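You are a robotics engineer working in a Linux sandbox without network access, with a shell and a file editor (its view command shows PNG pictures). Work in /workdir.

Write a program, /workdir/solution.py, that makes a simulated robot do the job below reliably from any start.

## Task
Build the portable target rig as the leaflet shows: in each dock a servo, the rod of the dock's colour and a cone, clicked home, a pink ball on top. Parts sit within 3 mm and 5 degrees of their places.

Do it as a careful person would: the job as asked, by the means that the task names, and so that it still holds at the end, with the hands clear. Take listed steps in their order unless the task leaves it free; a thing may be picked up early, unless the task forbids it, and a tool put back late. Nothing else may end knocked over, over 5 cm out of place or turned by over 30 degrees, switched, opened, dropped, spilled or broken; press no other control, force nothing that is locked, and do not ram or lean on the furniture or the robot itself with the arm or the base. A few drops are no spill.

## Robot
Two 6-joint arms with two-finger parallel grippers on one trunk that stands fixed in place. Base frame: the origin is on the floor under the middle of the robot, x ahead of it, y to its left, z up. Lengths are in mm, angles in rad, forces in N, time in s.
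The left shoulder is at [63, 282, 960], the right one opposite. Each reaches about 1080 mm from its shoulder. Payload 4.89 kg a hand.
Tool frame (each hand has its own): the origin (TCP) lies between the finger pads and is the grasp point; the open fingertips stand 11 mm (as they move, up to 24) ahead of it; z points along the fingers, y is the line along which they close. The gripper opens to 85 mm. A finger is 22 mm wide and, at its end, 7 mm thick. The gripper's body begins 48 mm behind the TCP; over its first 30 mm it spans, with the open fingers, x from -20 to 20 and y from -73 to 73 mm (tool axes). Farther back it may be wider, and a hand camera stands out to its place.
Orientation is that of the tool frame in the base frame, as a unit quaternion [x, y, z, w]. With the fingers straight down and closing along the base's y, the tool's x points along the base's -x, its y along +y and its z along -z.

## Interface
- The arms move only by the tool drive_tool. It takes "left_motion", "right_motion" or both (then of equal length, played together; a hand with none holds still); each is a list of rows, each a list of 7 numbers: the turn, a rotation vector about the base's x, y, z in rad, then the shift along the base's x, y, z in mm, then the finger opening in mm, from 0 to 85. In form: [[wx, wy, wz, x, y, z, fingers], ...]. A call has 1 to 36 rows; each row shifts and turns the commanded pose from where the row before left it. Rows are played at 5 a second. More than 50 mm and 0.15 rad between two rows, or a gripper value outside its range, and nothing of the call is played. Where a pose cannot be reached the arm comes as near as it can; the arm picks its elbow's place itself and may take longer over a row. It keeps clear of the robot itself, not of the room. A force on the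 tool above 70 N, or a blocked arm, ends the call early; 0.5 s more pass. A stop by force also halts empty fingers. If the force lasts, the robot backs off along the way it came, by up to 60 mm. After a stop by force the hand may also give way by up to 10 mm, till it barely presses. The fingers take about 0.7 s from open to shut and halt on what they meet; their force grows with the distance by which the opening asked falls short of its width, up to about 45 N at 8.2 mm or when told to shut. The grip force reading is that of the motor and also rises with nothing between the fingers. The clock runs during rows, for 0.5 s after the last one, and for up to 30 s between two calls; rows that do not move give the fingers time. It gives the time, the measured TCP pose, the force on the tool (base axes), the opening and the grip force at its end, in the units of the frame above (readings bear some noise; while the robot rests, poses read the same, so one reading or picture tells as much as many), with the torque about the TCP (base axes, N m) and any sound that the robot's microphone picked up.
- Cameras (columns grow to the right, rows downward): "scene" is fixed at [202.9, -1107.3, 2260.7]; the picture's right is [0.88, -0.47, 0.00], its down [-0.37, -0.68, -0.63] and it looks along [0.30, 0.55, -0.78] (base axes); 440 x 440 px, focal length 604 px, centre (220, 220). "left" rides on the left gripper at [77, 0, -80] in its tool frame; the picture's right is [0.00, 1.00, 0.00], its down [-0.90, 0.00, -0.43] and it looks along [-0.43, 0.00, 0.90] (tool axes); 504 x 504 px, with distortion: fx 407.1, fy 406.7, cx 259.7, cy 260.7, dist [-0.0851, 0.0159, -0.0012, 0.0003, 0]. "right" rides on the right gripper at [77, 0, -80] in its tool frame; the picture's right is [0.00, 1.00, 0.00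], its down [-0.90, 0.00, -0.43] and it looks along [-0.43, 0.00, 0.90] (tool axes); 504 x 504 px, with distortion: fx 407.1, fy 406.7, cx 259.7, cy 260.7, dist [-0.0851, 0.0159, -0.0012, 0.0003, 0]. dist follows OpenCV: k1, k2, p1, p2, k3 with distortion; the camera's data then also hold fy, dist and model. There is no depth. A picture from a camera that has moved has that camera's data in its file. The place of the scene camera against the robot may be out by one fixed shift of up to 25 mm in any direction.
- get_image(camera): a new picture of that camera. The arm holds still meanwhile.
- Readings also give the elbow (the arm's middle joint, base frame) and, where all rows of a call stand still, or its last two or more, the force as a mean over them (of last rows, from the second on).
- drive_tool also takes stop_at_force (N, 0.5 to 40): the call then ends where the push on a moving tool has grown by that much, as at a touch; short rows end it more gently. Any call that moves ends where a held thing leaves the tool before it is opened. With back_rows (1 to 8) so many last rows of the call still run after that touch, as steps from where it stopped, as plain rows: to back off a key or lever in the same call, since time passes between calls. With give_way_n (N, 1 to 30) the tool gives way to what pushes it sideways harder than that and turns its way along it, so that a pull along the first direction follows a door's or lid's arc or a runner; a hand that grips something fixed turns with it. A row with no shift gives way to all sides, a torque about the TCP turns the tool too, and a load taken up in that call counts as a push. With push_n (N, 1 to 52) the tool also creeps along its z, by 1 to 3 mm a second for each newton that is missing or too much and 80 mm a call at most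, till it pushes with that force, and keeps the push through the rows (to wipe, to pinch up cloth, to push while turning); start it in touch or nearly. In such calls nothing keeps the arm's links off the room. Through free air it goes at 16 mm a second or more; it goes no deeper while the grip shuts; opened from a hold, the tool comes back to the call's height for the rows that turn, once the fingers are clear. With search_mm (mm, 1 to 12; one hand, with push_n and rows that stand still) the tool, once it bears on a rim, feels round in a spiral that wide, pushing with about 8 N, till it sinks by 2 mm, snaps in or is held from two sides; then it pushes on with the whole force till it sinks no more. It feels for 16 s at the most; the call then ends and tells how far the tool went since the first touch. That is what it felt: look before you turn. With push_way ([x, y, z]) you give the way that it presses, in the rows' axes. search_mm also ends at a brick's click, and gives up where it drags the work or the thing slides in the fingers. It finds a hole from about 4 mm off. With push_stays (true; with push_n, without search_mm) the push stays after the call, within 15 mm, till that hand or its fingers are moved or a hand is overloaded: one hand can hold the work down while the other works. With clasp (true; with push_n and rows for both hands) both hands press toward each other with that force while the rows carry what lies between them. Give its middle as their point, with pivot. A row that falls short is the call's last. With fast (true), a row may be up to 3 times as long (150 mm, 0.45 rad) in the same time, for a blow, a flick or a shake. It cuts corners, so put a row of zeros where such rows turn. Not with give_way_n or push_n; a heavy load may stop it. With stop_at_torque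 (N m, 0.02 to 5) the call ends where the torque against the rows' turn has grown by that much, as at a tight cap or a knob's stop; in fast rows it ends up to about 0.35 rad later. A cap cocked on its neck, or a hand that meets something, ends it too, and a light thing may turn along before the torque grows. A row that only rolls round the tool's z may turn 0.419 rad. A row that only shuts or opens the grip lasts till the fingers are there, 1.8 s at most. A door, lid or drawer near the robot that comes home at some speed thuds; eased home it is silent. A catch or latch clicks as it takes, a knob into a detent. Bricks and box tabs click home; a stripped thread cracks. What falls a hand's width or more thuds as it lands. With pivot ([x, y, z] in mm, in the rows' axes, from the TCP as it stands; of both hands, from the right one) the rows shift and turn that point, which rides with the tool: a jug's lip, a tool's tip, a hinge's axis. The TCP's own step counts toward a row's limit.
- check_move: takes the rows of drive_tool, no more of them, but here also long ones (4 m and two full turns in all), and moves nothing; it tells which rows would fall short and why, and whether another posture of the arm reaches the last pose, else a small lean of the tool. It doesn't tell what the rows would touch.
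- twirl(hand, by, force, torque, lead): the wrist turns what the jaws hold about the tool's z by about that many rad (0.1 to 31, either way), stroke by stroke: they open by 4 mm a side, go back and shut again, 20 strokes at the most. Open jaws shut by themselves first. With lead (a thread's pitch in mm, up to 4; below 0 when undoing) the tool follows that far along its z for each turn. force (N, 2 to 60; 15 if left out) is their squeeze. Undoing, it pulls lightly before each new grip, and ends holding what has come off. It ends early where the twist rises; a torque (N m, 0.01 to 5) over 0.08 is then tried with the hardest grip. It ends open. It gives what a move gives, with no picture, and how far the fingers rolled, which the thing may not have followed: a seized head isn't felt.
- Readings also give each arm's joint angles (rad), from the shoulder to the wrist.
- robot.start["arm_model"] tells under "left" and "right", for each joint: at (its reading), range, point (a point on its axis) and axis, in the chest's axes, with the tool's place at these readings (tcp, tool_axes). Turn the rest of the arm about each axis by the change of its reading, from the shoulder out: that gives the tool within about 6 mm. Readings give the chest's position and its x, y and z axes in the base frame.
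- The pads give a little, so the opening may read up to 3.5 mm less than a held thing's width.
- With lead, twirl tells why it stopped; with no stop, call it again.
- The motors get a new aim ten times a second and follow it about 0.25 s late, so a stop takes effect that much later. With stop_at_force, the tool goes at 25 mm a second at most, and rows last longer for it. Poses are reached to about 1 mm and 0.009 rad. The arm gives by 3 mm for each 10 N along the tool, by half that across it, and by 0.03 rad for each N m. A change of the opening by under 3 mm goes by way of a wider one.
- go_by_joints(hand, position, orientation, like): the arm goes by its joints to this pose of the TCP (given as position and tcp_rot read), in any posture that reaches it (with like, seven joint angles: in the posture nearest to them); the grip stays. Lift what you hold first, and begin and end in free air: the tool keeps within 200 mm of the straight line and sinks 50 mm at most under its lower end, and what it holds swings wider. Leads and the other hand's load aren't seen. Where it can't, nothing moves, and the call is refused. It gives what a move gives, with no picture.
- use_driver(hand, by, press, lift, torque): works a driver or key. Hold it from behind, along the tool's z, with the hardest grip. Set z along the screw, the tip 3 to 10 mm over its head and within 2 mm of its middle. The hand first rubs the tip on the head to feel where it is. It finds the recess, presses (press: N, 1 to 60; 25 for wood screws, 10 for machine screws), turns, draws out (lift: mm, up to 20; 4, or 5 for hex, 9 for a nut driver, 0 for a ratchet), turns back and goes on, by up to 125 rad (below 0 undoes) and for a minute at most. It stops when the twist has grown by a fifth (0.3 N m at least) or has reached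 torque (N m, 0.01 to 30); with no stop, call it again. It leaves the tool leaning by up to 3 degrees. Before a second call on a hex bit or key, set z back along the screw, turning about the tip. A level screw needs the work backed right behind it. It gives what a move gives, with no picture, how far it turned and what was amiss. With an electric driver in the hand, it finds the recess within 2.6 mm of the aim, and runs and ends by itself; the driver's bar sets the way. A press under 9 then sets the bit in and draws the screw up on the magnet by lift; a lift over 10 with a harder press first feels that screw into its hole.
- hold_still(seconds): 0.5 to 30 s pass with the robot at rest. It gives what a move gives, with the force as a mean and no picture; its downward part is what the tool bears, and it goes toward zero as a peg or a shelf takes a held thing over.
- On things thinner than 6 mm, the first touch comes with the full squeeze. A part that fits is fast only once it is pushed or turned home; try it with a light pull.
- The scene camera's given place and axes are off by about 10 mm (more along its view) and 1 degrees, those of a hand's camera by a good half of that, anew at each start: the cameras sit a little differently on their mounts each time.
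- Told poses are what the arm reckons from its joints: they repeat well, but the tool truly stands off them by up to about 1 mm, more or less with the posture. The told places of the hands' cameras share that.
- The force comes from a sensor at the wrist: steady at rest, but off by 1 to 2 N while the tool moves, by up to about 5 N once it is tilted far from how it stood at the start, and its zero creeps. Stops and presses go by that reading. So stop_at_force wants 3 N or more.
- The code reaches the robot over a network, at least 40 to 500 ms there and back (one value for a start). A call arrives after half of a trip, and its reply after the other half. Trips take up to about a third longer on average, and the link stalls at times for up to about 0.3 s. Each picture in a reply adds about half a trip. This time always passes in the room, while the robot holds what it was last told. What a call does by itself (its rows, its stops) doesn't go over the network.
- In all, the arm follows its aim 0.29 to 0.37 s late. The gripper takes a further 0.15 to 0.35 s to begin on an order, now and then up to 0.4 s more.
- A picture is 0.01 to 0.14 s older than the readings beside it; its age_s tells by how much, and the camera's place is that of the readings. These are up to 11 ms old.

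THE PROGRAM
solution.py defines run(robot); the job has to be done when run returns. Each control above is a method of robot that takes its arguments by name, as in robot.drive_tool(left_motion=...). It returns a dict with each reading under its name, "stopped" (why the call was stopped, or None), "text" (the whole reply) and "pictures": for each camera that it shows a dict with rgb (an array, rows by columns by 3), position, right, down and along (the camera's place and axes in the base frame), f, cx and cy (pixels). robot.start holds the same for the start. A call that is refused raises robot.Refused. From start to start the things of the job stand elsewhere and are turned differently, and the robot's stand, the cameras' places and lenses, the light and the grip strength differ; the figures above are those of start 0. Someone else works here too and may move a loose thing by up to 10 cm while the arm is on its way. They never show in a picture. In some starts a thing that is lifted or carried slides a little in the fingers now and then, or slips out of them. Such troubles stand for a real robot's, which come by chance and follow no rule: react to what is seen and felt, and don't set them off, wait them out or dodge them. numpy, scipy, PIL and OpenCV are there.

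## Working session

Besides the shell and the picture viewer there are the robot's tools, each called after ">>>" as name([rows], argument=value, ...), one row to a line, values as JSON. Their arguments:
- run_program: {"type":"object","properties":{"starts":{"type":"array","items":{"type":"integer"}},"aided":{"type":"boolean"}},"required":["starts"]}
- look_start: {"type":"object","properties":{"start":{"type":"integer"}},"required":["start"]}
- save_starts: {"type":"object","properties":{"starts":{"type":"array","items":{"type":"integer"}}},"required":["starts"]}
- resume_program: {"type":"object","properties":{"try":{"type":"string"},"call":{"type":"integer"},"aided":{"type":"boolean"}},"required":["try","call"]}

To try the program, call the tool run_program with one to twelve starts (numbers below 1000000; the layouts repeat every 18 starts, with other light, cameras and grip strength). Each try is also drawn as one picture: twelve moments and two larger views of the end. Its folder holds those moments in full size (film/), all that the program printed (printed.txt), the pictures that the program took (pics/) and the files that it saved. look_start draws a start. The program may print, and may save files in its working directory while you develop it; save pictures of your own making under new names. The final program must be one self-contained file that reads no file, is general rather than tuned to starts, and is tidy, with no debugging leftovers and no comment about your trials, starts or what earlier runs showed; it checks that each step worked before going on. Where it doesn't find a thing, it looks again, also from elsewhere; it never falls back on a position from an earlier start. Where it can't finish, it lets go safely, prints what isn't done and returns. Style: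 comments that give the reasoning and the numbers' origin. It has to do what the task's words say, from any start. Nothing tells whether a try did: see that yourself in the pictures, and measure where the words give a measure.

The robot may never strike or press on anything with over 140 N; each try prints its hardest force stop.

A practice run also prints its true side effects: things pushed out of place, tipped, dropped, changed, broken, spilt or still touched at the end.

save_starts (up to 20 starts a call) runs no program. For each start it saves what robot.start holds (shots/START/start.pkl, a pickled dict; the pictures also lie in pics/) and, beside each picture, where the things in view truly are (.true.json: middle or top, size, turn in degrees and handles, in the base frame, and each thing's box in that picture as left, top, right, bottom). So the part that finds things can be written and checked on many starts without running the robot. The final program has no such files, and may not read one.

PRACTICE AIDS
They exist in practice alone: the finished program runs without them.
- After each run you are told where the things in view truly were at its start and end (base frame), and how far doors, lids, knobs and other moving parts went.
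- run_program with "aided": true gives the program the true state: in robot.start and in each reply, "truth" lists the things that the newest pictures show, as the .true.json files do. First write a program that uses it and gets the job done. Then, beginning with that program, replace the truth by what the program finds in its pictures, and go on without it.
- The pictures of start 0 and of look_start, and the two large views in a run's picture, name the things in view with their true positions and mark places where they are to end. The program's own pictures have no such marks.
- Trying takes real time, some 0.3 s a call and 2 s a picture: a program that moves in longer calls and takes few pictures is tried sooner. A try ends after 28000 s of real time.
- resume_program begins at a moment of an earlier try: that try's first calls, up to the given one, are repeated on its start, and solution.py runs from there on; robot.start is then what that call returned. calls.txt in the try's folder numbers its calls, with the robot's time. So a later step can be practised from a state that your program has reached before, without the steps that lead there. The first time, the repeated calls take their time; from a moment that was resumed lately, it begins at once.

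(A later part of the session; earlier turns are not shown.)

```bash
cd /workdir; cat src/45_grips.py src/47_plan.py src/50_hands.py
```

```text
# ---------------------------------------------------------------------------
# Choosing grips
# ---------------------------------------------------------------------------
# T is the tool's pose in the part's frame; width is the part's between the pads, opening the fingers' as they come.
Grip = namedtuple("Grip", "T width opening cost")
BACK_OFF = 70.0
# How far a part must rise to be well clear of a hole, a dock or a socket.
LIFT = {"servo": 30.0, "rod": 42.0, "cone": 36.0, "ball": 40.0}


def shut_gap(shape, grip):
    return BALL_SQUEEZED if shape == "ball" else grip.width


def backed(tools, mm):
    return tools @ pose(-mm * EZ)


def raised(tools, mm):
    return pose(mm * EZ) @ tools


def pinches(shape, fallen):
    """Height on the part's axis, width, how far the fingertips reach past that point, azimuths, tilts and cost."""
    usual = (-56, -48, -40, -30, -15, 0, 12, 24, 32, 40, 48, 56, 64)
    across = (-135, -120, -105, -90, -75, -60, -45, 36, 45, 52, 60, 75, 90, 105, 120, 135)
    if shape == "servo":
        ways = [(36, 26.8, 12, [0], usual, 0), (45, 47.8, 14, [90], usual, 0),
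                (78, 15.5, 8, range(0, 180, 15), (-48, -32, 24, 32, 40, 48, 56), 4)]
        more = [(36, 26.8, 12, [0], usual + across, 1), (14, 26.8, 10, [0], across, 2), (45, 47.8, 9, [90], usual + across, 1),
                (45, 47.8, 3, [90], across, 1.5), (13, 34.7, 6, [90], across, 2), (76, 15.5, 6, (0, 90), across, 4)]
    elif shape == "cone":
        ways = [(53.7, 2 * CONE_R, 15, [0], usual, 0)]
        more = [(53.7, 2 * CONE_R, 8, [0], usual + across + (-160, 160), 1),
                *((8, 15.5, depth, [0], across + (-160, 160, 180), 2) for depth in (0, 5))]
    elif shape == "ball":
        ways, more = [(0, 2 * BALL_R, 11, [0], [0], 0)], [(0, 2 * BALL_R, 5, [0], [0], 1)]
    else:
        top = ROD_LENGTH[shape]
        ways = [(43, 13, 12, [0], usual, 0), (max(top - 60, 72), 8, 12, [0], usual, 0.7),
                (top - 22, 8, 12, [0], usual, 1.5)]
        # On a rod that lies, the fingertips' lower corners must stay 1.5 mm above its underside.
        places = [(42, 13, 0), (10, 8, 3)] + [(height, 8, 1.5) for height in np.linspace(72, top - 5, top // 30)]
        more = [(height, width, (width / 2 - 1.5 - 11 * abs(np.cos(rad(tilt)))) / abs(np.sin(rad(tilt))), [0], [tilt], cost)
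                for height, width, cost in places for tilt in across]
    return more if fallen else ways


@cache
def grips(shape, fallen=False):
    """The ways to hold a part, with the tool tilted against the part's axis; there are more for one that has fallen.

    Best is a tilt of about 25 degrees with the camera beneath: it then sees the part and its seat from the side."""
    found = []
    for height, width, depth, azimuths, tilts, cost in pinches(shape, fallen):
        for azimuth, tilt in itertools.product(azimuths, tilts):
            R = turn(rad(azimuth) * EZ) @ turn(-rad(tilt) * EY) @ FINGERS_DOWN
            grip = Grip(pose(height * EZ - (fingertip(width) - depth) * R[:, 2], R), width, width + (9 if fallen else 16),
                        cost + min(((abs(tilt) - 25) / 30) ** 2, 2.5) + (tilt < 0))
            spheres = hand_spheres(grip.opening)
            on_the_way = apply(grip.T, spheres[:, :3] - np.arange(0, BACK_OFF, 10)[:, None, None] * EZ)
            if (part_distance(shape, on_the_way) - spheres[:, 3]).min() > 2:
                found.append(grip)
    return found


@cache
def symmetries(shape):
    """Turns of a part that leave it as it is, and what each costs: a ball is best taken from above."""
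    about_z = [turn(a * EZ) for a in np.arange(0, 2 * np.pi, np.pi if shape == "servo" else np.pi / 12)]
    tilts = (-75, -60, -45, -30, -15, 0, 12, 24, 32, 40, 48, 56) if shape == "ball" else (0,)
    cants = (0, -18, 18) if shape == "ball" else (0,)
    turns = [(pose(R=R @ turn(-rad(tilt) * EY) @ turn(rad(cant) * EX)), ((abs(tilt) - 15) / 30) ** 2 + (tilt < 0) + abs(cant) / 6)
             for R in about_z for tilt in tilts for cant in cants]
    return np.array([T for T, _ in turns]), np.array([cost for _, cost in turns])


def carried_spheres(shape, grip):
    part = BEADS[shape]
    return np.vstack([hand_spheres(shut_gap(shape, grip)), np.c_[apply(inverse(grip.T), part[:, :3]), part[:, 3]]])


def lift_for(part, room):
    """How far to raise a part straight up: less than usual where something overhangs it."""
    heights, beads = np.linspace(8, LIFT[part.kind], 8), BEADS[part.shape]
    centres = apply(part.T, beads[:, :3]) + heights[:, None, None] * EZ
    return heights[(np.minimum(room.clearance(centres, beads[:, 3]), 3) + heights / 30).argmax()]


def rate(arm, room, shape, grip, T):
    """What it costs to use a grip on a part at T (inf if it cannot be done), and T turned by the best symmetry.

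    Taking and putting are the same way, run in opposite directions: the open hand goes along its own axis,
    and the shut hand straight up or down."""
    turns, cost = symmetries(shape)
    poses, lift = T @ turns, LIFT[kind_of(shape)]
    tools, wide, shut = poses @ grip.T, hand_spheres(grip.opening), hand_spheres(shut_gap(shape, grip))
    stops = [(tools, wide), (backed(tools, BACK_OFF), wide), (raised(tools, lift), shut),
             (tools, shut), (raised(tools, lift / 2), shut), *((backed(tools, mm), wide) for mm in (15, 32, 50))]
    left, least, strain = np.arange(len(tools)), np.full(len(tools), room.FAR), np.zeros(len(tools))
    for at, spheres in stops:
        q, reachable = arm.solve(at[left])
        left, q = left[reachable], q[reachable]
        if len(left):
            least[left] = np.minimum(least[left], room.clearance(*arm.spheres(q, spheres)))
            strain[left] = np.maximum(strain[left], arm.strain(q))
            left = left[least[left] > 0.8]
        if not len(left):
            return np.inf, T
    total = cost[left] + strain[left] + arm.bad_luck(tools[left]) + 24 / np.minimum(least[left], 15)
    return total.min(), poses[left[total.argmin()]]


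def strokes(arm, room, part, way, lengths):
    """For each length the best stroke of the shut fingertips that pushes a part that far: start, end and cost."""
    spheres, turns = hand_spheres(0), Rotation.random(1500, random_state=0).as_matrix()
    turns = turns[turns[:, 2, 2] < -0.35]
    # First the fingers' lowest point is put just under the part's middle; then they are drawn back until clear of it.
    tips = spheres[spheres[:, 2] > -15]
    at = tips[:, :3] @ turns.transpose(0, 2, 1)
    lowest = (at[..., 2] - tips[:, 3]).min(1)
    origins = part.middle - turns[:, :, 2] * fingertip(0) * (1, 1, 0) - (lowest[:, None] + 3) * EZ
    for _ in range(30):
        touching = (part_distance(part.shape, apply(inverse(part.T), at + origins[:, None])) - tips[:, 3]).min(1) < 3
        origins[touching] -= 4 * way
    tools = np.array([pose(origin, R) for origin, R in zip(origins, turns)])

    def room_at(tools, room):
        q, reachable = arm.solve(tools)
        least = np.full(len(tools), -1.0)
        least[reachable] = room.clearance(*arm.spheres(q[reachable], spheres))
        return least

    least, with_part = np.full(len(tools), room.FAR), Room(room.ground, room.things + [part])
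    for mm in (0, BACK_OFF, 15, 32, 50):
        least = np.minimum(least, room_at(backed(tools, mm), with_part))
        tools, least = tools[least > 0.8], least[least > 0.8]
    starts, ends, costs = [], [], np.full(len(lengths), np.inf)
    for k, length in enumerate(lengths):
        pushed = pose((length + 5) * way) @ tools
        least = np.minimum(least, room_at(pushed, room))
        if not (least > 0.8).any():
            break
        cost = np.where(least > 0.8, 6 / np.clip(least, 0.8, 15) + arm.bad_luck(tools), np.inf)
        starts.append(tools[cost.argmin()])
        ends.append(pushed[cost.argmin()])
        costs[k] = cost.min()
    return starts, ends, costs


# ---------------------------------------------------------------------------
# Planning: which part goes where next, and with which hand and grip
# ---------------------------------------------------------------------------
# start is the part's pose, turned by a symmetry so that start @ grip.T is the tool's pose.
Move = namedtuple("Move", "cost hand part start grip goal")
# A push with the shut fingertips, from one tool pose to another.
Nudge = namedtuple("Nudge", "cost hand part start end")
# A take that costs more than this is cramped: under about 6 mm of room, or at the end of the arm's reach.
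EASY = 6.5
# A part can be in the hand's way from this far off.
NEAR = 150.0


def cheapest(moves):
    return sorted(moves, key=lambda move: move.cost)


class Planner:
    """Plans for one state of the table."""

    def __init__(self, arms, ground, parts):
        self.arms, self.ground, self.parts = arms, ground, parts
        self.loose = [part for part in parts if not part.dock]
        self.known_takes = {}

    def open_seats(self, kind):
        done = [part.dock for part in self.parts if part.kind == kind]
        return [seated(kind, dock, self.ground.plate) for dock in DOCK_AT if dock not in done]

    def ready_seats(self, kind):
        """The open seats that have their part of the kind before in place."""
        under = KINDS[KINDS.index(kind) - 1]
        return [seat for seat in self.open_seats(kind)
                if kind == "servo" or any(part.dock == seat.dock and part.kind == under for part in self.parts)]

    def room(self, without, extra=()):
        return Room(self.ground, [part for part in self.parts if part not in without] + list(extra))

    def later_room(self, kind):
        """The room as it will be when all parts of this kind, and of those before it, are fitted."""
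        kinds = KINDS[:KINDS.index(kind) + 1]
        return self.room([part for part in self.loose if part.kind in kinds],
                         [seat for earlier in kinds for seat in self.open_seats(earlier)])

    def takes_in(self, room, part):
        """All ways to take a part, as moves without a goal, the best first."""
        takes = []
        for fallen in (False, True):
            if part.lean > 0.1 or not takes:
                rated = [(rate(arm, room, part.shape, grip, part.T), hand, grip)
                         for hand, arm in self.arms.items() for grip in grips(part.shape, fallen)]
                takes += [Move(cost + grip.cost, hand, part, start, grip, None)
                          for (cost, start), hand, grip in rated if cost < np.inf]
        return cheapest(takes)

    def takes(self, part):
        if part not in self.known_takes:
            self.known_takes[part] = self.takes_in(self.room([part]), part)
        return self.known_takes[part]

    def easy_takes(self, room, part):
        """The takes that are not cramped, provided that there is a plain way to the best of them."""
        takes = [take for take in self.takes_in(room, part) if take.cost < EASY + 3 * (part.lean > 0.1)]
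        for take in takes[:1]:
            arm, lifted = self.arms[take.hand], raised(take.start @ take.grip.T, LIFT[part.kind])
            if not Passage(arm, room, carried_spheres(part.shape, take.grip), lifted, arm.parked).plain(14.0):
                return []
        return takes

    def has_way(self, move, now):
        """Whether the hand can get from where it is now to the part, and with it to the goal."""
        arm, whole, room = self.arms[move.hand], self.room([]), self.room([move.part])
        if isinstance(move, Nudge):
            return bool(Passage(arm, whole, hand_spheres(0), now, backed(move.start, BACK_OFF)).any())
        shape, grip = move.part.shape, move.grip
        taking, putting = move.start @ grip.T, rate(arm, room, shape, grip, move.goal.T)[1] @ grip.T
        lifted, above = raised(taking, lift_for(move.part, room)), raised(putting, LIFT[move.part.kind])
        return bool(Passage(arm, whole, hand_spheres(grip.opening), now, backed(taking, BACK_OFF)).any()
                    and Passage(arm, room, carried_spheres(shape, grip), lifted, above).any())

    def moves_to(self, goal, takes, room):
        """The best two of those takes that also let the part be put at a goal."""
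        moves = []
        for take in takes:
            if len(moves) < 2 or take.cost < moves[1].cost - 2:
                cost = rate(self.arms[take.hand], room, goal.shape, take.grip, goal.T)[0]
                if cost < np.inf:
                    moves = cheapest(moves + [take._replace(cost=take.cost + cost, goal=goal)])
        return moves[:2]

    def wanted(self, kind):
        """The loose parts of a kind for which a seat is ready."""
        return [part for part in self.loose if any(seat.shape == part.shape for seat in self.ready_seats(kind))]

    def fittings(self, kind):
        """Moves that fit a part of this kind. The far seats come first: they are hard to reach over the near ones."""
        parts = self.wanted(kind)
        side = np.sign(sum(part.middle[1] - self.ground.plate[1, 3] for part in parts))
        for seat in sorted(self.ready_seats(kind), key=lambda seat: side * seat.T[1, 3] - 0.5 * seat.T[0, 3]):
            in_the_way = [part for part in self.loose if gap_between(part, seat) < 0]
            yield from cheapest(move for part in parts if part.shape == seat.shape and in_the_way in ([], [part])
                                for move in self.moves_to(seat, self.takes(part), self.room([part])))[:4]

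    def is_awkward(self, part):
        """Whether a part stands where the towers will, or where they will wall it in."""
        towers = [seated(kind, dock, self.ground.plate) for kind in KINDS for dock in DOCK_AT]
        if min(gap_between(part, tower) for tower in towers) < 25:
            return True
        return not self.easy_takes(self.later_room(part.kind), part)

    def spots(self, part, keep_free=()):
        """Places on the bare table where a part could be put down, the roomy and near ones first."""
        ground, others = self.ground, [other.middle[:2] for other in self.parts if other is not part]
        xy = ground.xy[::12, ::12].reshape(-1, 2)
        edge = ground.read(ground.away_from(~ground.bare), xy)
        crowd = norm(xy[:, None] - np.reshape(others, (-1, 2)), axis=2).min(1, initial=200)
        cost = (0.1 * norm(xy - part.middle[:2], axis=1) + 0.3 * np.abs(xy[:, 0] - 720)
                - np.minimum(edge, 70) - np.minimum(crowd, 120))
        apart = norm(xy[:, None] - np.reshape(keep_free, (-1, 2)), axis=2).min(1, initial=200)
        usable = np.flatnonzero((edge > 36) & (crowd > 72) & (apart > NEAR))
        chosen = []
        for at in xy[usable[np.argsort(cost[usable])]]:
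            if all(norm(at - other) > 60 for other in chosen):
                chosen.append(at)
        return [Part(part.shape, T) for at in chosen[:20] for T in resting_poses(part, at)]

    def clearings(self, part, keep_free=()):
        """Moves that put a part down where it is easy to take and to fit from, now and later."""
        room, later = self.room([part]), self.later_room(part.kind)
        seats = [seat for seat in self.open_seats(part.kind) if seat.shape == part.shape]
        for spot in self.spots(part, keep_free) if self.takes(part) else []:
            moves = self.moves_to(spot, self.takes(part), room)
            if moves:
                onward = self.easy_takes(later, spot)
                fitting_room = self.room([other for other in self.loose if other.kind == part.kind])
                if any(self.moves_to(seat, onward, fitting_room) for seat in seats):
                    yield from moves

    def nudges(self, part):
        """Pushes that bring a part which cannot be gripped to where it can, or at least to where there is more room."""
        room, beads, found = self.room([part]), BEADS[part.shape], []
        others = np.reshape([other.middle[:2] for other in self.parts if other is not part], (-1, 2))
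        for yaw in heading(part.T[:3, 2]) + np.arange(12) * np.pi / 6:
            way, lengths = turn(yaw * EZ) @ EX, np.arange(10, 91, 10)
            # A part may graze what it passes, but it has to stay well on the table.
            passing = apply(part.T, beads[:, :3]) + lengths[:, None, None] * way + 3 * EZ
            free = ((room.clearance(passing, 0.8 * beads[:, 3]) > 0)
                    & ~self.ground.read(self.ground.grown(~self.ground.table, 60), part.middle + lengths[:, None] * way))
            lengths = lengths[np.logical_and.accumulate(free)]
            for hand, arm in self.arms.items():
                starts, ends, cost = strokes(arm, room, part, way, lengths)
                for k in np.flatnonzero(np.isfinite(cost))[:0:-3]:
                    moved = Part(part.shape, shifted(part.T, lengths[k] * way))
                    crowd = norm(others - moved.middle[:2], axis=1).min(initial=130)
                    found.append(Nudge(cost[k] - crowd / 10 + 10 * (not self.takes_in(room, moved)),
                                       hand, part, starts[k], ends[k]))
        return cheapest(found)

    def moves(self, kind, tidy):
        """What can be done toward fitting the next part of a kind, in the order of preference."""
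        if tidy:
            for part in self.loose:
                if part.kind in ("cone", "ball") and part.kind != kind and self.is_awkward(part):
                    yield from self.clearings(part)
        yield from self.fittings(kind)
        # No direct way: put a part down to take it anew, clear away what hems it or its seat in, or push it.
        wanted = self.wanted(kind)
        for part in wanted:
            yield from self.clearings(part)
        for part in wanted:
            places = [thing.middle[:2] for thing in [part] + self.ready_seats(kind) if thing.shape == part.shape]
            gaps = {other: norm(places - other.middle[:2], axis=1).min() for other in self.loose if other is not part}
            near = sorted((other for other in gaps if gaps[other] < NEAR), key=gaps.get)
            freed = Planner(self.arms, self.ground, [other for other in self.parts if other not in near])
            if near and any(itertools.chain(freed.fittings(kind), freed.clearings(part))):
                for other in near:
                    yield from self.clearings(other, places)
        for part in wanted:
            yield from self.nudges(part)


def resting_poses(part, at):
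    """How a part may be put down on the table: upright if it can stand, and lying if it has fallen or is a rod."""
    turns = [turn(rad(yaw) * EZ) for yaw in {"servo": (0, 45, 90, 135), "rod": ()}.get(part.kind, (0,))]
    if part.kind == "rod" or part.lean > 0.5:
        lying = max(LYING[part.kind], key=lambda R: np.abs(R[2] @ part.T[2, :3]))
        turns += [turn(rad(yaw) * EZ) @ lying for yaw in range(0, 360, 60)]
    poses = [pose(np.r_[at, 0] - R @ middle_of(part.shape), R) for R in turns]
    return [shifted(T, (TABLE_Z - Part(part.shape, T).bounds[0][2]) * EZ) for T in poses]


# ---------------------------------------------------------------------------
# Driving the arms
# ---------------------------------------------------------------------------
ROW_MM, ROW_RAD, ROWS_A_CALL = 46.0, 0.14, 36


class Hand:
    """One arm with its gripper and camera. Both hands share the newest readings."""

    def __init__(self, name, robot, readings):
        self.name, self.robot, self.readings = name, robot, readings
        self.arm, self.camera, self.side = Arm(name, robot.start), Camera(), HANDS[name]
        self.opening, self.clicked = FULL_GAP, False

    def read(self, key):
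        return np.asarray(self.readings[f"{self.name}_{key}"], float)

    @property
    def tool(self):
        return pose(self.read("position"), Rotation.from_quat(self.read("tcp_rot")).as_matrix())

    @property
    def gap(self):
        return float(np.clip(self.read("finger_gap"), 0, FULL_GAP))

    @property
    def angles(self):
        return self.arm.solve(self.tool[None])[0][0]

    def play(self, rows, **options):
        """Play rows of turn and shift, in as many calls as it takes; return why they were stopped, if they were."""
        rows = [[*map(float, row), float(self.opening)] for row in rows]
        for first in range(0, len(rows), ROWS_A_CALL):
            reply = self.robot.drive_tool(**{f"{self.name}_motion": rows[first:first + ROWS_A_CALL]}, **options)
            self.readings.update(reply)
            self.clicked |= "snap" in str(reply.get("heard"))
            if reply["stopped"]:
                break
        return reply["stopped"]

    def move(self, corners, step=ROW_MM, **options):
        """Go along straight lines, and let the arm catch up for one more row.

        Rows are relative, so the first corner stands for where the tool is now."""
        chain = [corners[0], *np.vstack([line_poses(A, B, step, ROW_RAD) for A, B in zip(corners, corners[1:])])]
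        rows = [np.r_[rotvec(B[:3, :3] @ A[:3, :3].T), B[:3, 3] - A[:3, 3]] for A, B in zip(chain, chain[1:])]
        return self.play(rows + [np.zeros(6)], **options)

    def travel(self, corners, pace):
        """Go along straight lines in joint space; pace is the share of the full speed."""
        chain = [self.tool]
        for a, b in zip([self.angles, *corners], corners):
            dense = self.arm.place(joint_line(self.arm, a, b, 4))[0]
            for T in dense[:-1]:
                step = twist_between(chain[-1], T)
                if norm(step[3:]) > pace * (ROW_MM - 6) or norm(step[:3]) > pace * (ROW_RAD - 0.035):
                    chain.append(T)
            # The arm lags by a third of a second, and would cut the corner without a pause there.
            chain += [dense[-1]] * 2
        return self.move(chain[:-1])

    def wait(self, rows=1, **options):
        return self.play([np.zeros(6)] * rows, **options)

    def set_fingers(self, opening):
        """Move the fingers and wait until they rest: they may begin up to 0.75 s late, and creep into foam."""
        self.opening = opening
        self.wait(2)
        for _ in range(5):
            before = self.gap
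            if abs(before - opening) < 1 or (self.wait() is None and abs(self.gap - before) < 0.5):
                break

    def look(self):
        picture = self.robot.get_image(camera=self.name)["pictures"][self.name]
        return View(picture, self.camera, self.gap)
```

```bash
cd /workdir; grep -v -E "^\S+\s+\S*\s*(  press|inspect|seat|after|set )" runs/013_start13/log.txt | cut -c1-210 | head -150; cat x_drop.py
```

```text
  69.3 found cone [901.2 -226.2 778.4] 0.00
  69.3 found cone [1013.7 -178.0 768.9] 0.00
  69.3 found cone [913.4 -454.7 778.8] 0.00
  69.3 found ball [732.3 -334.4 774.3] 0.00
  69.3 found cone [858.2 -563.9 777.9] 0.00
  69.3 found ball [783.2 -558.2 773.6] 0.00
  69.3 found ball [639.9 -239.4 769.3] 0.00
  69.3 found ball [998.6 -292.1 769.0] 0.00
  69.3 found servo [1035.3 44.2 782.8] 0.00
  69.3 found cone [645.1 -415.0 768.2] 0.00
  69.3 found ball [711.3 -667.2 769.0] 0.00
  69.3 found servo [651.5 14.4 782.0] 0.00
  69.3 found servo [670.0 -88.7 781.7] 0.00
  69.3 found servo [653.1 158.3 781.7] 0.00
  69.3 found servo [723.1 251.4 781.6] 0.00
  69.3 found white [915.1 250.5 806.2] 0.00
  69.3 found red [836.4 249.8 786.1] 0.00
  69.3 found blue [945.6 313.3 826.2] 0.00
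  69.3 found green [883.7 187.6 816.2] 0.00
  69.3 found yellow [867.5 312.8 796.0] 0.00
  69.3 stock 20
  69.3 move right cone(901,-226,778 l0)->[732.0 376.0 768.8] cost 5.5 tilt 48 w48
 103.7 take #22  0.85 [0.0 -0.1 0.0 0.2 -0.1 0.3]
 111.4 shut 47.60 48.80
 113.9 held #23  0.91 [0.4 -0.0 -0.0 -0.1 0.4 -0.1] 47.60
 118.7 held #24  0.90 [0.3 -0.0 -0.0 -0.1 0.4 -0.1] 47.60
 123.0 set [0.3 0.2 -0.1] [1.4 0.4 0.7]
 126.5 after #25  0.81 [0.0 -0.1 0.0 -0.3 0.1 -0.2]
 126.5 move right servo(653,158,781 l0)->white cost 3.7 tilt 24 w47
 137.8 take #26  0.87 [0.0 0.0 0.1 -0.1 -0.3 -0.2]
 145.5 shut 48.00 47.80
 147.6 held #27  0.68 [-1.3 0.1 -0.5 -0.1 0.5 -0.8] 48.00
 152.0 held #28  0.63 [-1.1 0.2 -0.5 -0.2 0.6 -0.9] 48.00
 152.0 seat #28  0.86 612.10 [0.1 -0.0 0.1 -0.4 -0.4 0.1]
 156.6   press [2.0 0.3 -0.2] True [1.3 -0.1 -0.5]
 160.1 after #29  0.72 [-0.2 0.0 0.4 0.0 0.2 0.1]
 160.1 move right servo(670,-88,781 l0)->green cost 4.2 tilt 24 w47
 168.4 take #30  0.89 [0.1 0.0 -0.2 -1.0 0.2 -0.1]
 175.9 shut 48.00 47.80
 178.1 held #31  0.72 [-0.8 0.0 -0.1 -0.1 -0.0 -0.9] 48.00
 182.9 held #32  0.71 [-0.8 0.0 -0.3 -0.0 -0.1 -0.9] 48.00
 182.9 seat #32  0.65 341.41 [-0.0 0.1 0.0 -0.1 -0.1 -0.0]
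 186.9   press [1.9 -0.3 -0.1] True [1.0 0.1 1.2]
 190.4 after #33  0.77 [-0.1 0.1 0.3 0.1 0.3 0.2]
 199.0 move left servo(651,14,782 l0)->yellow cost 3.9 tilt 24 w47
 204.1 take #34  0.85 [0.1 0.0 0.2 0.3 0.2 -0.2]
 211.6 shut 48.00 47.80
 213.8 held #35  0.60 [-0.8 0.4 0.6 -0.2 1.0 -1.1] 48.00
 217.9 held #36  0.69 [-0.8 0.2 -0.2 -0.1 1.1 -1.1] 48.00
 217.9 seat #36  0.88 714.35 [-0.0 -0.0 0.0 0.7 0.4 0.1]
 222.6   press [1.7 -0.0 0.0] True [0.0 0.4 0.8]
 226.1 after #37  0.79 [-0.1 -0.1 -0.1 -0.2 1.0 0.4]
 226.1 move left servo(723,251,781 l0)->blue cost 3.9 tilt 24 w47
 231.6 take #38  0.80 [0.1 0.0 -0.1 -0.1 0.0 -0.1]
 238.6 shut 48.00 47.80
 240.8 held #39  0.62 [-1.0 0.2 0.9 -0.1 -0.8 -0.8] 48.00
 244.8 held #40  0.70 [-1.2 0.2 0.3 -0.0 -0.9 -0.9] 48.00
 244.8 seat #40  0.87 448.18 [-0.0 0.1 0.1 0.9 0.4 0.2]
 249.4   press [1.2 -0.1 -0.1] True [-0.3 0.8 -0.4]
 252.9 after #41  0.78 [-0.1 -0.1 0.1 -0.5 0.9 0.3]
 252.9 move left servo(1035,44,782 l0)->red cost 9.1 tilt 40 w15
 257.6 take #42  0.83 [0.0 0.0 0.4 0.2 1.1 -0.3]
 264.4 shut 15.50 15.50
 266.6 held #43  0.75 [0.2 0.1 0.1 -0.0 0.2 -0.2] 15.50
 271.4 DROP servo [784.7 39.6 873.9] 7 11
 275.8 PRINT the servo has slipped from the fingers; looking again
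 288.9 found servo [896.6 4.7 776.2] 78.53
 288.9 stock 20
 310.0 move right servo(896,4,776 l78)->[732.0 136.0 766.0] cost 21.9 tilt -135 w26
 318.9 take #49  0.54 [1.7 0.3 -1.7 -0.0 2.7 -0.5]
 325.6 shut 27.20 26.80
 327.8 held #50  0.21 [0.6 -0.6 0.3 0.1 0.3 -0.1] 27.20
 331.8 held #51  0.60 [0.6 1.2 0.5 -3.2 0.3 0.0] 27.20
 336.0 set [1.1 -0.1 -0.7] [0.5 0.0 0.7]
 339.5 after #52  0.71 [0.1 1.7 -0.8 -1.1 0.8 -1.8]
 350.5 move left servo(730,135,765 l78)->red cost 6.6 tilt 48 w26
 356.1 take #53  0.80 [0.2 -1.3 0.6 1.0 1.4 -0.1]
 363.4 shut 26.70 26.80
 365.5 held #54  0.77 [-0.0 0.0 0.0 -0.2 -0.1 -0.4] 26.70
 373.8 DROP servo [790.7 38.9 826.7] 22 24
 378.6 PRINT the servo has slipped from the fingers; looking again
 391.6 found servo [794.0 -49.3 774.1] 89.93
 391.6 stock 20
 391.6 move left servo(793,-49,774 l89)->[732.0 136.0 766.0] cost 9.3 tilt 90 w26
 401.5 take #60  0.58 [0.0 0.6 1.5 -0.1 -1.0 -0.8]
 408.3 shut 26.70 26.80
 410.4 held #61  0.74 [-0.3 0.8 0.0 1.6 -0.2 1.0] 26.70
 421.2 held #62  0.72 [-0.2 0.9 0.1 1.3 -0.1 0.9] 26.70
 424.9 set [0.7 -0.5 0.1] [-0.3 0.9 -0.3]
 428.4 after #63  0.76 [0.1 -2.2 0.7 1.6 -0.3 -1.0]
 428.4 move left servo(730,135,765 l77)->red cost 6.6 tilt 48 w26
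 435.5 take #64  0.80 [-0.0 -0.5 -0.9 0.2 -0.1 -1.2]
 442.3 shut 27.20 26.80
 444.4 held #65  0.76 [0.2 0.2 -0.0 -0.4 0.0 -0.8] 27.20
 450.6 DROP servo [756.2 70.8 843.5] 13 24
 455.8 PRINT the servo has slipped from the fingers; looking again
 469.3 found servo [772.0 27.1 774.2] 76.24
 469.3 stock 20
 497.0 move right servo(772,27,774 l76)->red cost 7.5 tilt 60 w47
 503.1 take #72  0.15 [-0.8 0.3 1.4 -0.1 -0.4 -0.3]
 503.1 PRINT the servo is not where it was; looking again
 521.0 stock 19
 608.8 stock 19
 702.8 stock 19
 735.0 move left white(915,250,806 l0)->white cost 4.5 tilt 32 w8
 740.6 take #119  0.77 [-0.0 0.0 -0.0 -0.0 0.5 0.2]
 747.2 shut 8.00 8
 750.0 held #120  0.65 [-0.2 -0.1 0.0 -0.3 -0.4 -0.8] 8.00
 754.7 held #121  0.71 [-0.3 0.0 -0.0 -0.3 -0.4 -0.8] 8.00
 754.7 seat #121  0.54 [0.0 0.0 0.1 -0.1 -0.9 0.1]
 759.7   press [1.3 -0.5 -0.1] True [-0.2 1.0 5.4]
 763.6 after #122  0.80 [0.1 0.1 0.0 0.7 0.9 -0.1]
 763.6 move left green(883,187,816 l0)->green cost 4.7 tilt 40 w8
 768.0 take #123  0.73 [-0.0 0.0 0.0 0.6 0.4 0.5]
 774.9 shut 8.00 8
 777.6 held #124  0.78 [-0.1 -0.4 -0.0 0.4 -0.2 -0.9] 8.00
 782.5   ! left [862.5 -191.7 999.3]  {} thud, thud
 782.5 DROP rod [862.5 -191.7 999.3] 8 13
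 787.0 PRINT the green rod has slipped from the fingers; looking again
 805.6 stock 18
 905.3 found green [832.0 -141.5 756.0] 91.56
 905.3 stock 19
1000.9 stock 19
1099.1 stock 19
1130.9 move left yellow(867,312,796 l0)->yellow cost 4.4 tilt 24 w8
1136.2 take #195  0.69 [-0.0 0.0 -0.0 -0.1 0.3 0.3]
1142.6 shut 8.00 8
1145.4 held #196  0.57 [-0.0 -0.3 0.0 0.3 -0.1 0.3] 8.00
1149.6 held #197  0.68 [0.0 -0.4 -0.0 0.4 -0.1 0.2] 8.00
1160.6 move left blue(945,313,826 l0)->blue cost 4.4 tilt 24 w8
1165.5 take #199  0.75 [-0.0 0.0 -0.0 -0.0 0.6 0.6]
1172.2 shut 8.00 8
1174.9 held #200  0.72 [0.1 -0.0 0.0 -0.5 0.1 -0.6] 8.00
1179.5   ! left [926.1 145.2 961.5]  {} thud
1179.5 DROP rod [926.1 145.2 961.5] 3 12
1183.7 PRINT the blue rod has slipped from the fingers; looking again
1202.3 found blue [1088.7 97.3 746.1] 90.94
1202.3 stock 19
1282.8 stock 19
1380.0 stock 19
1380.0 move right green(831,-141,756 l91)->[708.0 160.0 746.5] cost 28.6 tilt -75 w8
1418.8 take #250  0.35 [-0.1 1.0 -0.0 -1.9 -0.1 -0.7]
1426.0 PRINT the fingers met something at the green rod; looking again
1445.3 stock 18
1544.3 found green [832.2 -141.5 756.0] 91.39
1544.3 stock 19
1643.2 stock 19
1741.0 stock 19
1741.0 move right green(832,-141,756 l91)->green cost 35.7 tilt 90 w8
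1779.8 take #321  0.51 [0.2 -0.9 -0.0 1.3 0.5 0.2]
# practice only: let go of the carried part at a random point of the way
DROP_P = {'servo': .25, 'rod': .3, 'cone': .25, 'ball': .25}
_rng = {}
_put = Job.put
def put(self, hand, grip, goal):
    if 'r' not in _rng: _rng['r'] = np.random.default_rng(int(abs(hand.robot.start['pictures']['left']['f']) * 1000) + int(time.time()))
    hand.drop = _rng['r'].random() < DROP_P[goal.kind] and goal.dock
    hand.kind = goal.kind
    try: return _put(self, hand, grip, goal)
    finally: hand.drop = False
Job.put = put
_play2 = Hand.play
def play(self, rows, **o):
    if getattr(self, 'drop', False) and len(rows) > 4 and not o:
        self.drop = False
        k = int(_rng['r'].integers(1, min(len(rows) - 1, 30))); shut = self.opening
        full = [[*map(float, r), float(shut if i < k else min(self.gap + 22, 85))] for i, r in enumerate(rows[:k + 3])]
        self.readings.update(self.robot.drive_tool(**{self.name + '_motion': full}))
        self.opening = min(self.gap + 22, 85); _play2(self, [np.zeros(6)] * 3)
        note('DROP', self.kind, self.tool[:3, 3], k, len(rows))
        self.opening = shut; _play2(self, [np.zeros(6)] * 6)
        return 'the held thing left the tool'
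    return _play2(self, rows, **o)
Hand.play = play
```

```bash
cd /workdir; grep -v -E "^\S+\s+\S*\s*(  press|inspect|seat|after|set )" runs/013_start13/log.txt | cut -c1-210 | sed -n '151,260p'; cat src/60_finding.py src/65_close.py
```

```text
1785.5 shut 0.00 8
1789.4 PRINT the fingers did not get the green rod; looking again
1804.7 found green [842.0 -149.9 752.0] 92.12
1804.7 stock 19
1904.3 stock 19
2001.9 stock 19
2001.9 move right green(841,-149,752 l92)->[708.0 160.0 746.5] cost 28.6 tilt 75 w8
2046.8 take #370  0.58 [0.5 1.6 -0.0 -2.2 -0.9 3.0]
2054.3 PRINT the fingers met something at the green rod; looking again
2078.1 found green [839.5 -149.9 756.1] 91.17
2078.1 stock 19
2176.0 stock 19
2273.2 stock 19
2273.2 move right green(839,-149,756 l91)->green cost 32.6 tilt 90 w8
2312.2 take #419  0.44 [-0.2 -1.2 -0.0 2.0 -0.2 -0.2]
2317.9 shut 0.00 8
2321.8 PRINT the fingers did not get the green rod; looking again
2337.7 found green [836.9 -142.5 751.3] 91.09
2337.7 stock 19
2432.1 stock 19
2530.3 stock 19
2530.3 move right cone(913,-454,778 l0)->yellow cost 3.7 tilt 24 w48
2564.7 take #468  0.86 [-0.0 -0.0 0.0 -0.1 -1.1 -0.2]
2572.0 shut 48.90 48.80
2574.5 held #469  0.70 [0.0 -0.5 0.0 0.5 -0.3 0.2] 48.90
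2578.2 held #470  0.69 [-0.1 -0.6 -0.0 0.5 -0.3 0.2] 48.90
2586.7 move right cone(858,-563,777 l0)->white cost 3.7 tilt 24 w48
2598.5 take #472  0.89 [-0.0 -0.0 -0.0 -0.1 -1.2 0.1]
2605.8 shut 47.60 48.80
2608.3 held #473  0.72 [-0.2 -0.0 0.0 -0.3 -0.5 0.8] 47.60
2613.2   ! right [790.0 -276.6 1061.2]  {} thud
2613.2 DROP cone [790.0 -276.6 1061.2] 6 13
2618.2 PRINT the cone has slipped from the fingers; looking again
2631.4 found cone [823.5 -366.0 758.5] 66.78
2631.4 stock 19
2729.4 stock 19
2827.8 stock 19
2827.8 move right cone(645,-415,768 l0)->white cost 3.7 tilt 24 w48
2861.3 take #524  0.88 [-0.0 -0.1 0.0 -0.2 -0.4 0.1]
2868.8 shut 48.40 48.80
2871.4 held #525  0.86 [-0.2 -0.2 0.0 0.2 -0.1 0.0] 48.40
2874.7 held #526  0.86 [-0.2 -0.1 -0.0 0.1 -0.1 0.0] 48.40
2883.1 move right ball(639,-239,769 l0)->yellow cost 7.3 tilt 0 w58
2895.3 take #528  0.86 [0.0 0.0 0.0 -1.0 -0.3 0.1]
2902.8 shut 37.70 58.00
2905.4 held #529  0.42 [-0.0 -0.0 0.0 1.3 0.0 -4.8] 37.70
2909.9 held #530  0.71 [0.0 -0.0 0.0 -0.3 0.1 1.2] 37.70
2918.4 move right ball(711,-667,768 l0)->white cost 7.4 tilt 0 w58
2930.8 take #532  0.87 [0.0 0.0 0.0 -0.5 -0.4 0.3]
2938.3 shut 37.20 58.00
2940.8 held #533  0.57 [-0.0 0.0 -0.0 0.4 0.1 -4.4] 37.20
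2946.8 held #534  0.63 [-0.0 0.0 0.0 0.1 0.0 0.1] 37.20
3034.4 stock 19
3133.4 stock 19
3165.2 PRINT Not done: the servo in the red dock, the rod in the red dock, the cone in the red dock, the ball in the red dock, the rod in the blue dock, the cone in the blue dock, the ball in the blue dock, the


# ---------------------------------------------------------------------------
# Finding the parts
# ---------------------------------------------------------------------------
PART_COUNT = {"servo": 5, "cone": 5, "ball": 5, **dict.fromkeys(ROD_LENGTH, 1)}
CELL = 4.0


def views_of(point, views, most):
    """The nearest views that show a point."""
    shown = [view for view in views if view.shows(point)]
    return sorted(shown, key=lambda view: norm(view.T[:3, 3] - point))[:most]


def evidence(view, ground):
    """For each pixel and each of SIGNS: 1 where it shows, -1 where not, 0 where the picture cannot tell."""
    uv = np.mgrid[0:view.size[1]:4, 0:view.size[0]:4][::-1].transpose(1, 2, 0) + 1.5
    on_table = ground.read(ground.table, view.on_plane(uv, TABLE_Z)).reshape(uv.shape[:2])
    shown = 2 * view.signs(ground.plate) - 1
    # The floor is as dark as the parts, and a ball may hide a black part.
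    shown[cv2.resize(on_table.astype(np.float32), view.size) < 0.99, 0] = 0
    shown[view.mask("pink") > 0, 0] = 0
    return np.pad((shown * view.open[..., None])[1:-1, 1:-1], ((1, 1), (1, 1), (0, 0)))


def read_pixels(image, uv, sign):
    u, v = (np.clip(np.rint(uv[..., k]), 0, image.shape[1 - k] - 1).astype(int) for k in (0, 1))
    return image[v, u, sign]


def marked_cells(shown, ground, wanted):
    """For each of SIGNS the cells over the table in whose direction most views show it (none for white: that is all)."""
    xy = ground.xy[::2, ::2][wanted[::2, ::2]]
    layers = []
    for z in np.arange(TABLE_Z + 3, TABLE_Z + 100, CELL):
        cells = np.c_[xy, np.full(len(xy), z)]
        total = sum(read_pixels(image, view.project(cells), slice(None)).astype(np.float32) for view, image in shown.items())
        layers.append([cells[(total[:, sign] > 1.2) & (name != "white")] for sign, name in enumerate(SIGNS)])
    return [np.vstack(marked) for marked in zip(*layers)]


def cells_beside(part, cells):
    return [marked[part_distance(part.shape, apply(inverse(part.T), marked)) > 5] for marked in cells]


def rest_turns(shape, leaning):
    """The ways in which a part can come to rest on level ground, or else leaning on something."""
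    def round_z(R, count, span=2 * np.pi):
        return [turn(span * k / count * EZ) @ R for k in range(count)]

    if shape == "ball":
        return [np.eye(3)]
    if leaning:
        step = rad(7 if shape in ROD_LENGTH else 20)
        return [R for lean in np.arange(step, np.pi, step)
                for spin in round_z(np.eye(3), 4 if shape == "servo" else 1, np.pi)
                for R in round_z(turn(lean * EY) @ spin, int(2 * np.pi * np.sin(lean) / step) + 1)]
    if shape == "cone":
        return [np.eye(3), turn(np.pi * EX)] + round_z(LYING["cone"][0], 16)
    if shape == "servo":
        return round_z(np.eye(3), 8, np.pi) + round_z(LYING["servo"][0], 16) + round_z(LYING["servo"][1], 16)
    return [np.eye(3)] + round_z(LYING["rod"][0], 60)


@cache
def faces(shape, direction):
    """Points on a 4 mm lattice that look black or coloured from a direction, and the sign of each."""
    middle, toward = middle_of(shape), unit(np.array(direction) + 1e-3)
    reach = max(middle[2], BALL_R) + 16
    lattice = np.mgrid[-reach:reach:CELL, -reach:reach:CELL, 0:1].reshape(3, -1).T
    eye = middle + 500 * toward
    rays = unit(middle + lattice @ (swing(EZ, toward) @ turn(0.4 * EZ)).T - eye)
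    depth, colour, _ = cast(eye, rays, [Body(SOLIDS[shape], np.eye(4))])
    hit, sign = np.nonzero(norm(colour[:, None] - [LOOKS[name] for name in SIGNS], axis=2) < 0.01)
    return eye + rays[hit] * depth[hit, None], sign


def anchor(shape):
    """A point of a part that shows the same sign from nearly all sides, and that sign."""
    if shape in HUES:
        return 41 * EZ, SIGNS.index(shape)
    return {"servo": 73, "cone": 42, "ball": 0, "white": 70}[shape] * EZ, SIGNS.index("pink" if shape == "ball" else "black")


def proposals(shape, cells, shown, ground, leaning):
    """(area, part) for resting parts that account for a good deal of what the views show."""
    point, sign = anchor(shape)
    tiles, tile_of = np.unique(cells[sign][:, :2] // 48, axis=0, return_inverse=True)
    rests = [(R, Part(shape, pose(-R @ point, R)).bounds[0][2]) for R in rest_turns(shape, leaning)]
    found = []
    for tile in range(len(tiles)):
        anchors = cells[sign][tile_of.ravel() == tile]
        middle = anchors.mean(0)
        level = 80 if leaning else min(ground.read(ground.height, anchors).max(), RACK_H)
        views = views_of(middle, shown, 5)
        shifts = [view.project(anchors) - view.project(middle) for view in views]
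        for R, below in rests:
            gap = anchors[:, 2] + below - TABLE_Z
            resting = np.flatnonzero((gap > (-14 if shape == "ball" else -3)) & (gap < level + 3))
            if len(resting) and len(views) > 1:
                score, most = 0.0, 0
                for view, shift in zip(views, shifts):
                    points, signs = faces(shape, tuple(np.rint(4 * unit((view.T[:3, 3] - middle) @ R))))
                    uv = view.project(middle + (points - point) @ R.T)
                    score = score + read_pixels(shown[view], uv + shift[resting, None], signs).sum(1, dtype=float)
                    most += len(points)
                if score.max() > {"cone": 0.3, "ball": 0.3, "servo": -0.05, "white": 0.15}.get(shape, -0.2) * most:
                    found.append((score.max() / len(views), Part(shape, pose(anchors[resting[score.argmax()]] - R @ point, R))))
    return sorted(found, key=lambda entry: -entry[0])[:25 if leaning else None]


def filling(part, views, others, plate):
    """How many of a part's points that are not hidden look as they should, and how many there are."""
    right = total = 0.0
    for view in views:
        eye = view.T[:3, 3]
        points, signs = faces(part.shape, tuple(np.rint(8 * unit((eye - part.middle) @ part.T[:3, :3]))))
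        points = apply(part.T, points)
        uv = view.project(points)
        seen = (view.within(uv) & (view.sample(view.open, uv) > 0)
                & (cast(eye, unit(points - eye), others)[0] > norm(points - eye, axis=1)))
        right, total = right + read_pixels(view.signs(plate), uv, signs)[seen].sum(dtype=float), total + seen.sum()
    return right, total


def judge(part, result, views, others, plate):
    """A fit's merit: the share of its edges that are found times the share of its faces that look right."""
    right, total = filling(part, views, others, plate)
    return result.quality * right / (total + 5)


def is_gone(part, views, others, plate):
    """Whether the views show a good piece of the part's place, and no part there."""
    right, total = filling(part, views, others, plate)
    return total > 25 and right < 0.35 * total


def overlap(a, b):
    """Whether two parts would have to share space."""
    if norm(a.middle - b.middle) > 150:
        return False
    return (part_distance(b.shape, apply(inverse(b.T) @ a.T, BEADS[a.shape][:, :3])) < 2).mean() > 0.2


def settled(part, ground):
    """A part that seems to lean a little stands upright, and one that lies touches the ground."""
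    axis = part.T[:3, 2]
    if part.lean < 0.1:
        R, gap = swing(axis, EZ) @ part.T[:3, :3], 0.0
    else:
        # A round part is turned about its axis so that one of the grips comes from straight above.
        R = part.T[:3, :3] if part.kind == "servo" else swing(EZ, axis) @ turn(heading(axis) * EZ)
        lowest = part.corners[part.corners[:, 2].argmin()]
        gap = lowest[2] - TABLE_Z - ground.read(ground.height, lowest)
    return Part(part.shape, pose(part.middle - R @ middle_of(part.shape) - gap * (abs(gap) < 3) * EZ, R))


def find_parts(views, ground, known, seats):
    """The parts that the views show on the ground or in open seats, other than the known ones.

    A wrong guess has a merit of under 0.4; a rod, which is glossy and thin, seldom gets more than 0.7."""
    shown = {view: evidence(view, ground) for view in views}
    # A ball may have rolled into the gap beside the table.
    cells = marked_cells(shown, ground, ground.grown(ground.table, 60) & ground.grown(ground.height < ground.TALL, 30))
    for part in known:
        cells = cells_beside(part, cells)
    wanted = {shape: count - sum(part.shape == shape for part in known) for shape, count in PART_COUNT.items()}
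    tried, results, sure = [], [], list(known)

    def lacking(shape):
        return sum(part.shape == shape for part in sure) < PART_COUNT[shape]

    def guesses():
        for leaning in (False, True):
            queue = [entry for shape in wanted if lacking(shape) for entry in proposals(shape, cells, shown, ground, leaning)]
            yield from (guess for _, guess in sorted(queue, key=lambda entry: -entry[0]))
            yield from (Part(seat.shape, raised(seat.T, up)) for seat in seats for up in (0, 6) if not leaning)

    for guess in guesses():
        alike = sum(other.shape == guess.shape and abs(other.lean - guess.lean) < 0.3
                    and norm(other.middle - guess.middle) < 30 for other in tried)
        if alike >= 3 or not lacking(guess.shape) or any(overlap(guess, part) for part in sure):
            continue
        tried.append(guess)
        seen_by = views_of(guess.middle, views, 7)
        others = ground.bodies + [part.body for part in sure if norm(part.middle - guess.middle) < 200]
        spread = np.r_[[1e-4 if guess.kind == "ball" else 0.15] * 3, [5] * 3]
        result = fit(guess.body.solids, guess.T, spread, pose(guess.middle), seen_by, others, (6, 5, 4, 3, 2, 2))
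        part = Part(guess.shape, result.T)
        merit = judge(part, result, seen_by, others, ground.plate)
        results.append((merit, part))
        if merit > (0.5 if part.kind == "rod" else 0.62) and not any(overlap(part, other) for other in sure):
            sure.append(part)
            cells[:] = cells_beside(part, cells)
    found = []
    for merit, part in sorted(results, key=lambda entry: -entry[0]):
        if (merit > (0.3 if part.shape in HUES else 0.42) and wanted[part.shape] > 0
                and not any(overlap(part, other) for other in [*known, *found])):
            wanted[part.shape] -= 1
            found.append(part)
    find_parts.results = results
    return [settled(part, ground) for part in found]


# ---------------------------------------------------------------------------
# Close looks
# ---------------------------------------------------------------------------
WIDE_REACHES = (22, 16, 11, 7, 5, 3, 2)


def without_spin(part, T):
    """A round part's pose T, turned back about its axis to match the part's pose: that turn cannot be seen."""
    if part.kind == "servo":
        return T
    R = part.T[:3, :3]
    return pose(T[:3, 3], R if part.kind == "ball" else swing(R[:, 2], T[:3, 2]) @ R)


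def measure(part, spread, about, view, others, plate, reaches=(8, 5, 3, 3, 2)):
    """A part as one view shows it, with the merit of that fit."""
    spread = np.multiply(spread, [1e-3] * 3 + [1] * 3) if part.kind == "ball" else spread
    result = fit(part.body.solids, part.T, spread, about, [view], others, reaches)
    seen = Part(part.shape, without_spin(part, result.T), part.dock)
    return judge(seen, result, [view], others + view.fingers(), plate), seen


def measure_resting(part, view, others, plate):
    """A loose part near where it is expected. It may have shifted or turned, but it keeps its height."""
    tip = 0.004 if part.lean < 0.1 else 0.04
    near = measure(part, (tip, tip, 0.06, 2, 2, 1.2), pose(part.middle), view, others, plate)
    if near[0] > 0.55:
        return near
    wide = measure(part, (tip, tip, 0.2, 6, 6, 1.2), pose(part.middle), view, others, plate, WIDE_REACHES)
    return max(near, wide, key=lambda entry: entry[0])


def measure_held(shape, grip, view, others, plate):
    """A held part. The pads fix it across their faces; along them it may have slid down, or turned."""
    shape = "squeezed ball" if shape == "ball" else shape
    part = Part(shape, view.tool @ inverse(grip.T))
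    pinch = backed(view.tool, 12 - fingertip(grip.width))
    fits = [measure(part, (0.008, 0.015, 0.008, 1.0, 0.4, 1.0), pinch, view, others, plate)]
    if fits[0][0] < 0.6:
        across = view.tool[:3, 1]
        down = unit(across * across[2] - EZ)
        for slide, tip in itertools.product(range(0, 60 if part.kind == "rod" else 40, 8),
                                            (0,) if part.kind == "ball" else (0, -0.2, 0.2)):
            slid = Part(shape, twisted(pinch, (0, tip, 0, 0, 0, 0)) @ inverse(pinch) @ shifted(part.T, slide * down))
            fits.append(measure(slid, (0.02, 0.15, 0.02, 6, 0.5, 6), pinch, view, others, plate, WIDE_REACHES))
            if fits[-1][0] > 0.7:
                break
    # A slide is believed only where it explains the picture clearly better.
    return max(fits, key=lambda entry: entry[0] + 0.1 * (entry is fits[0]))
```

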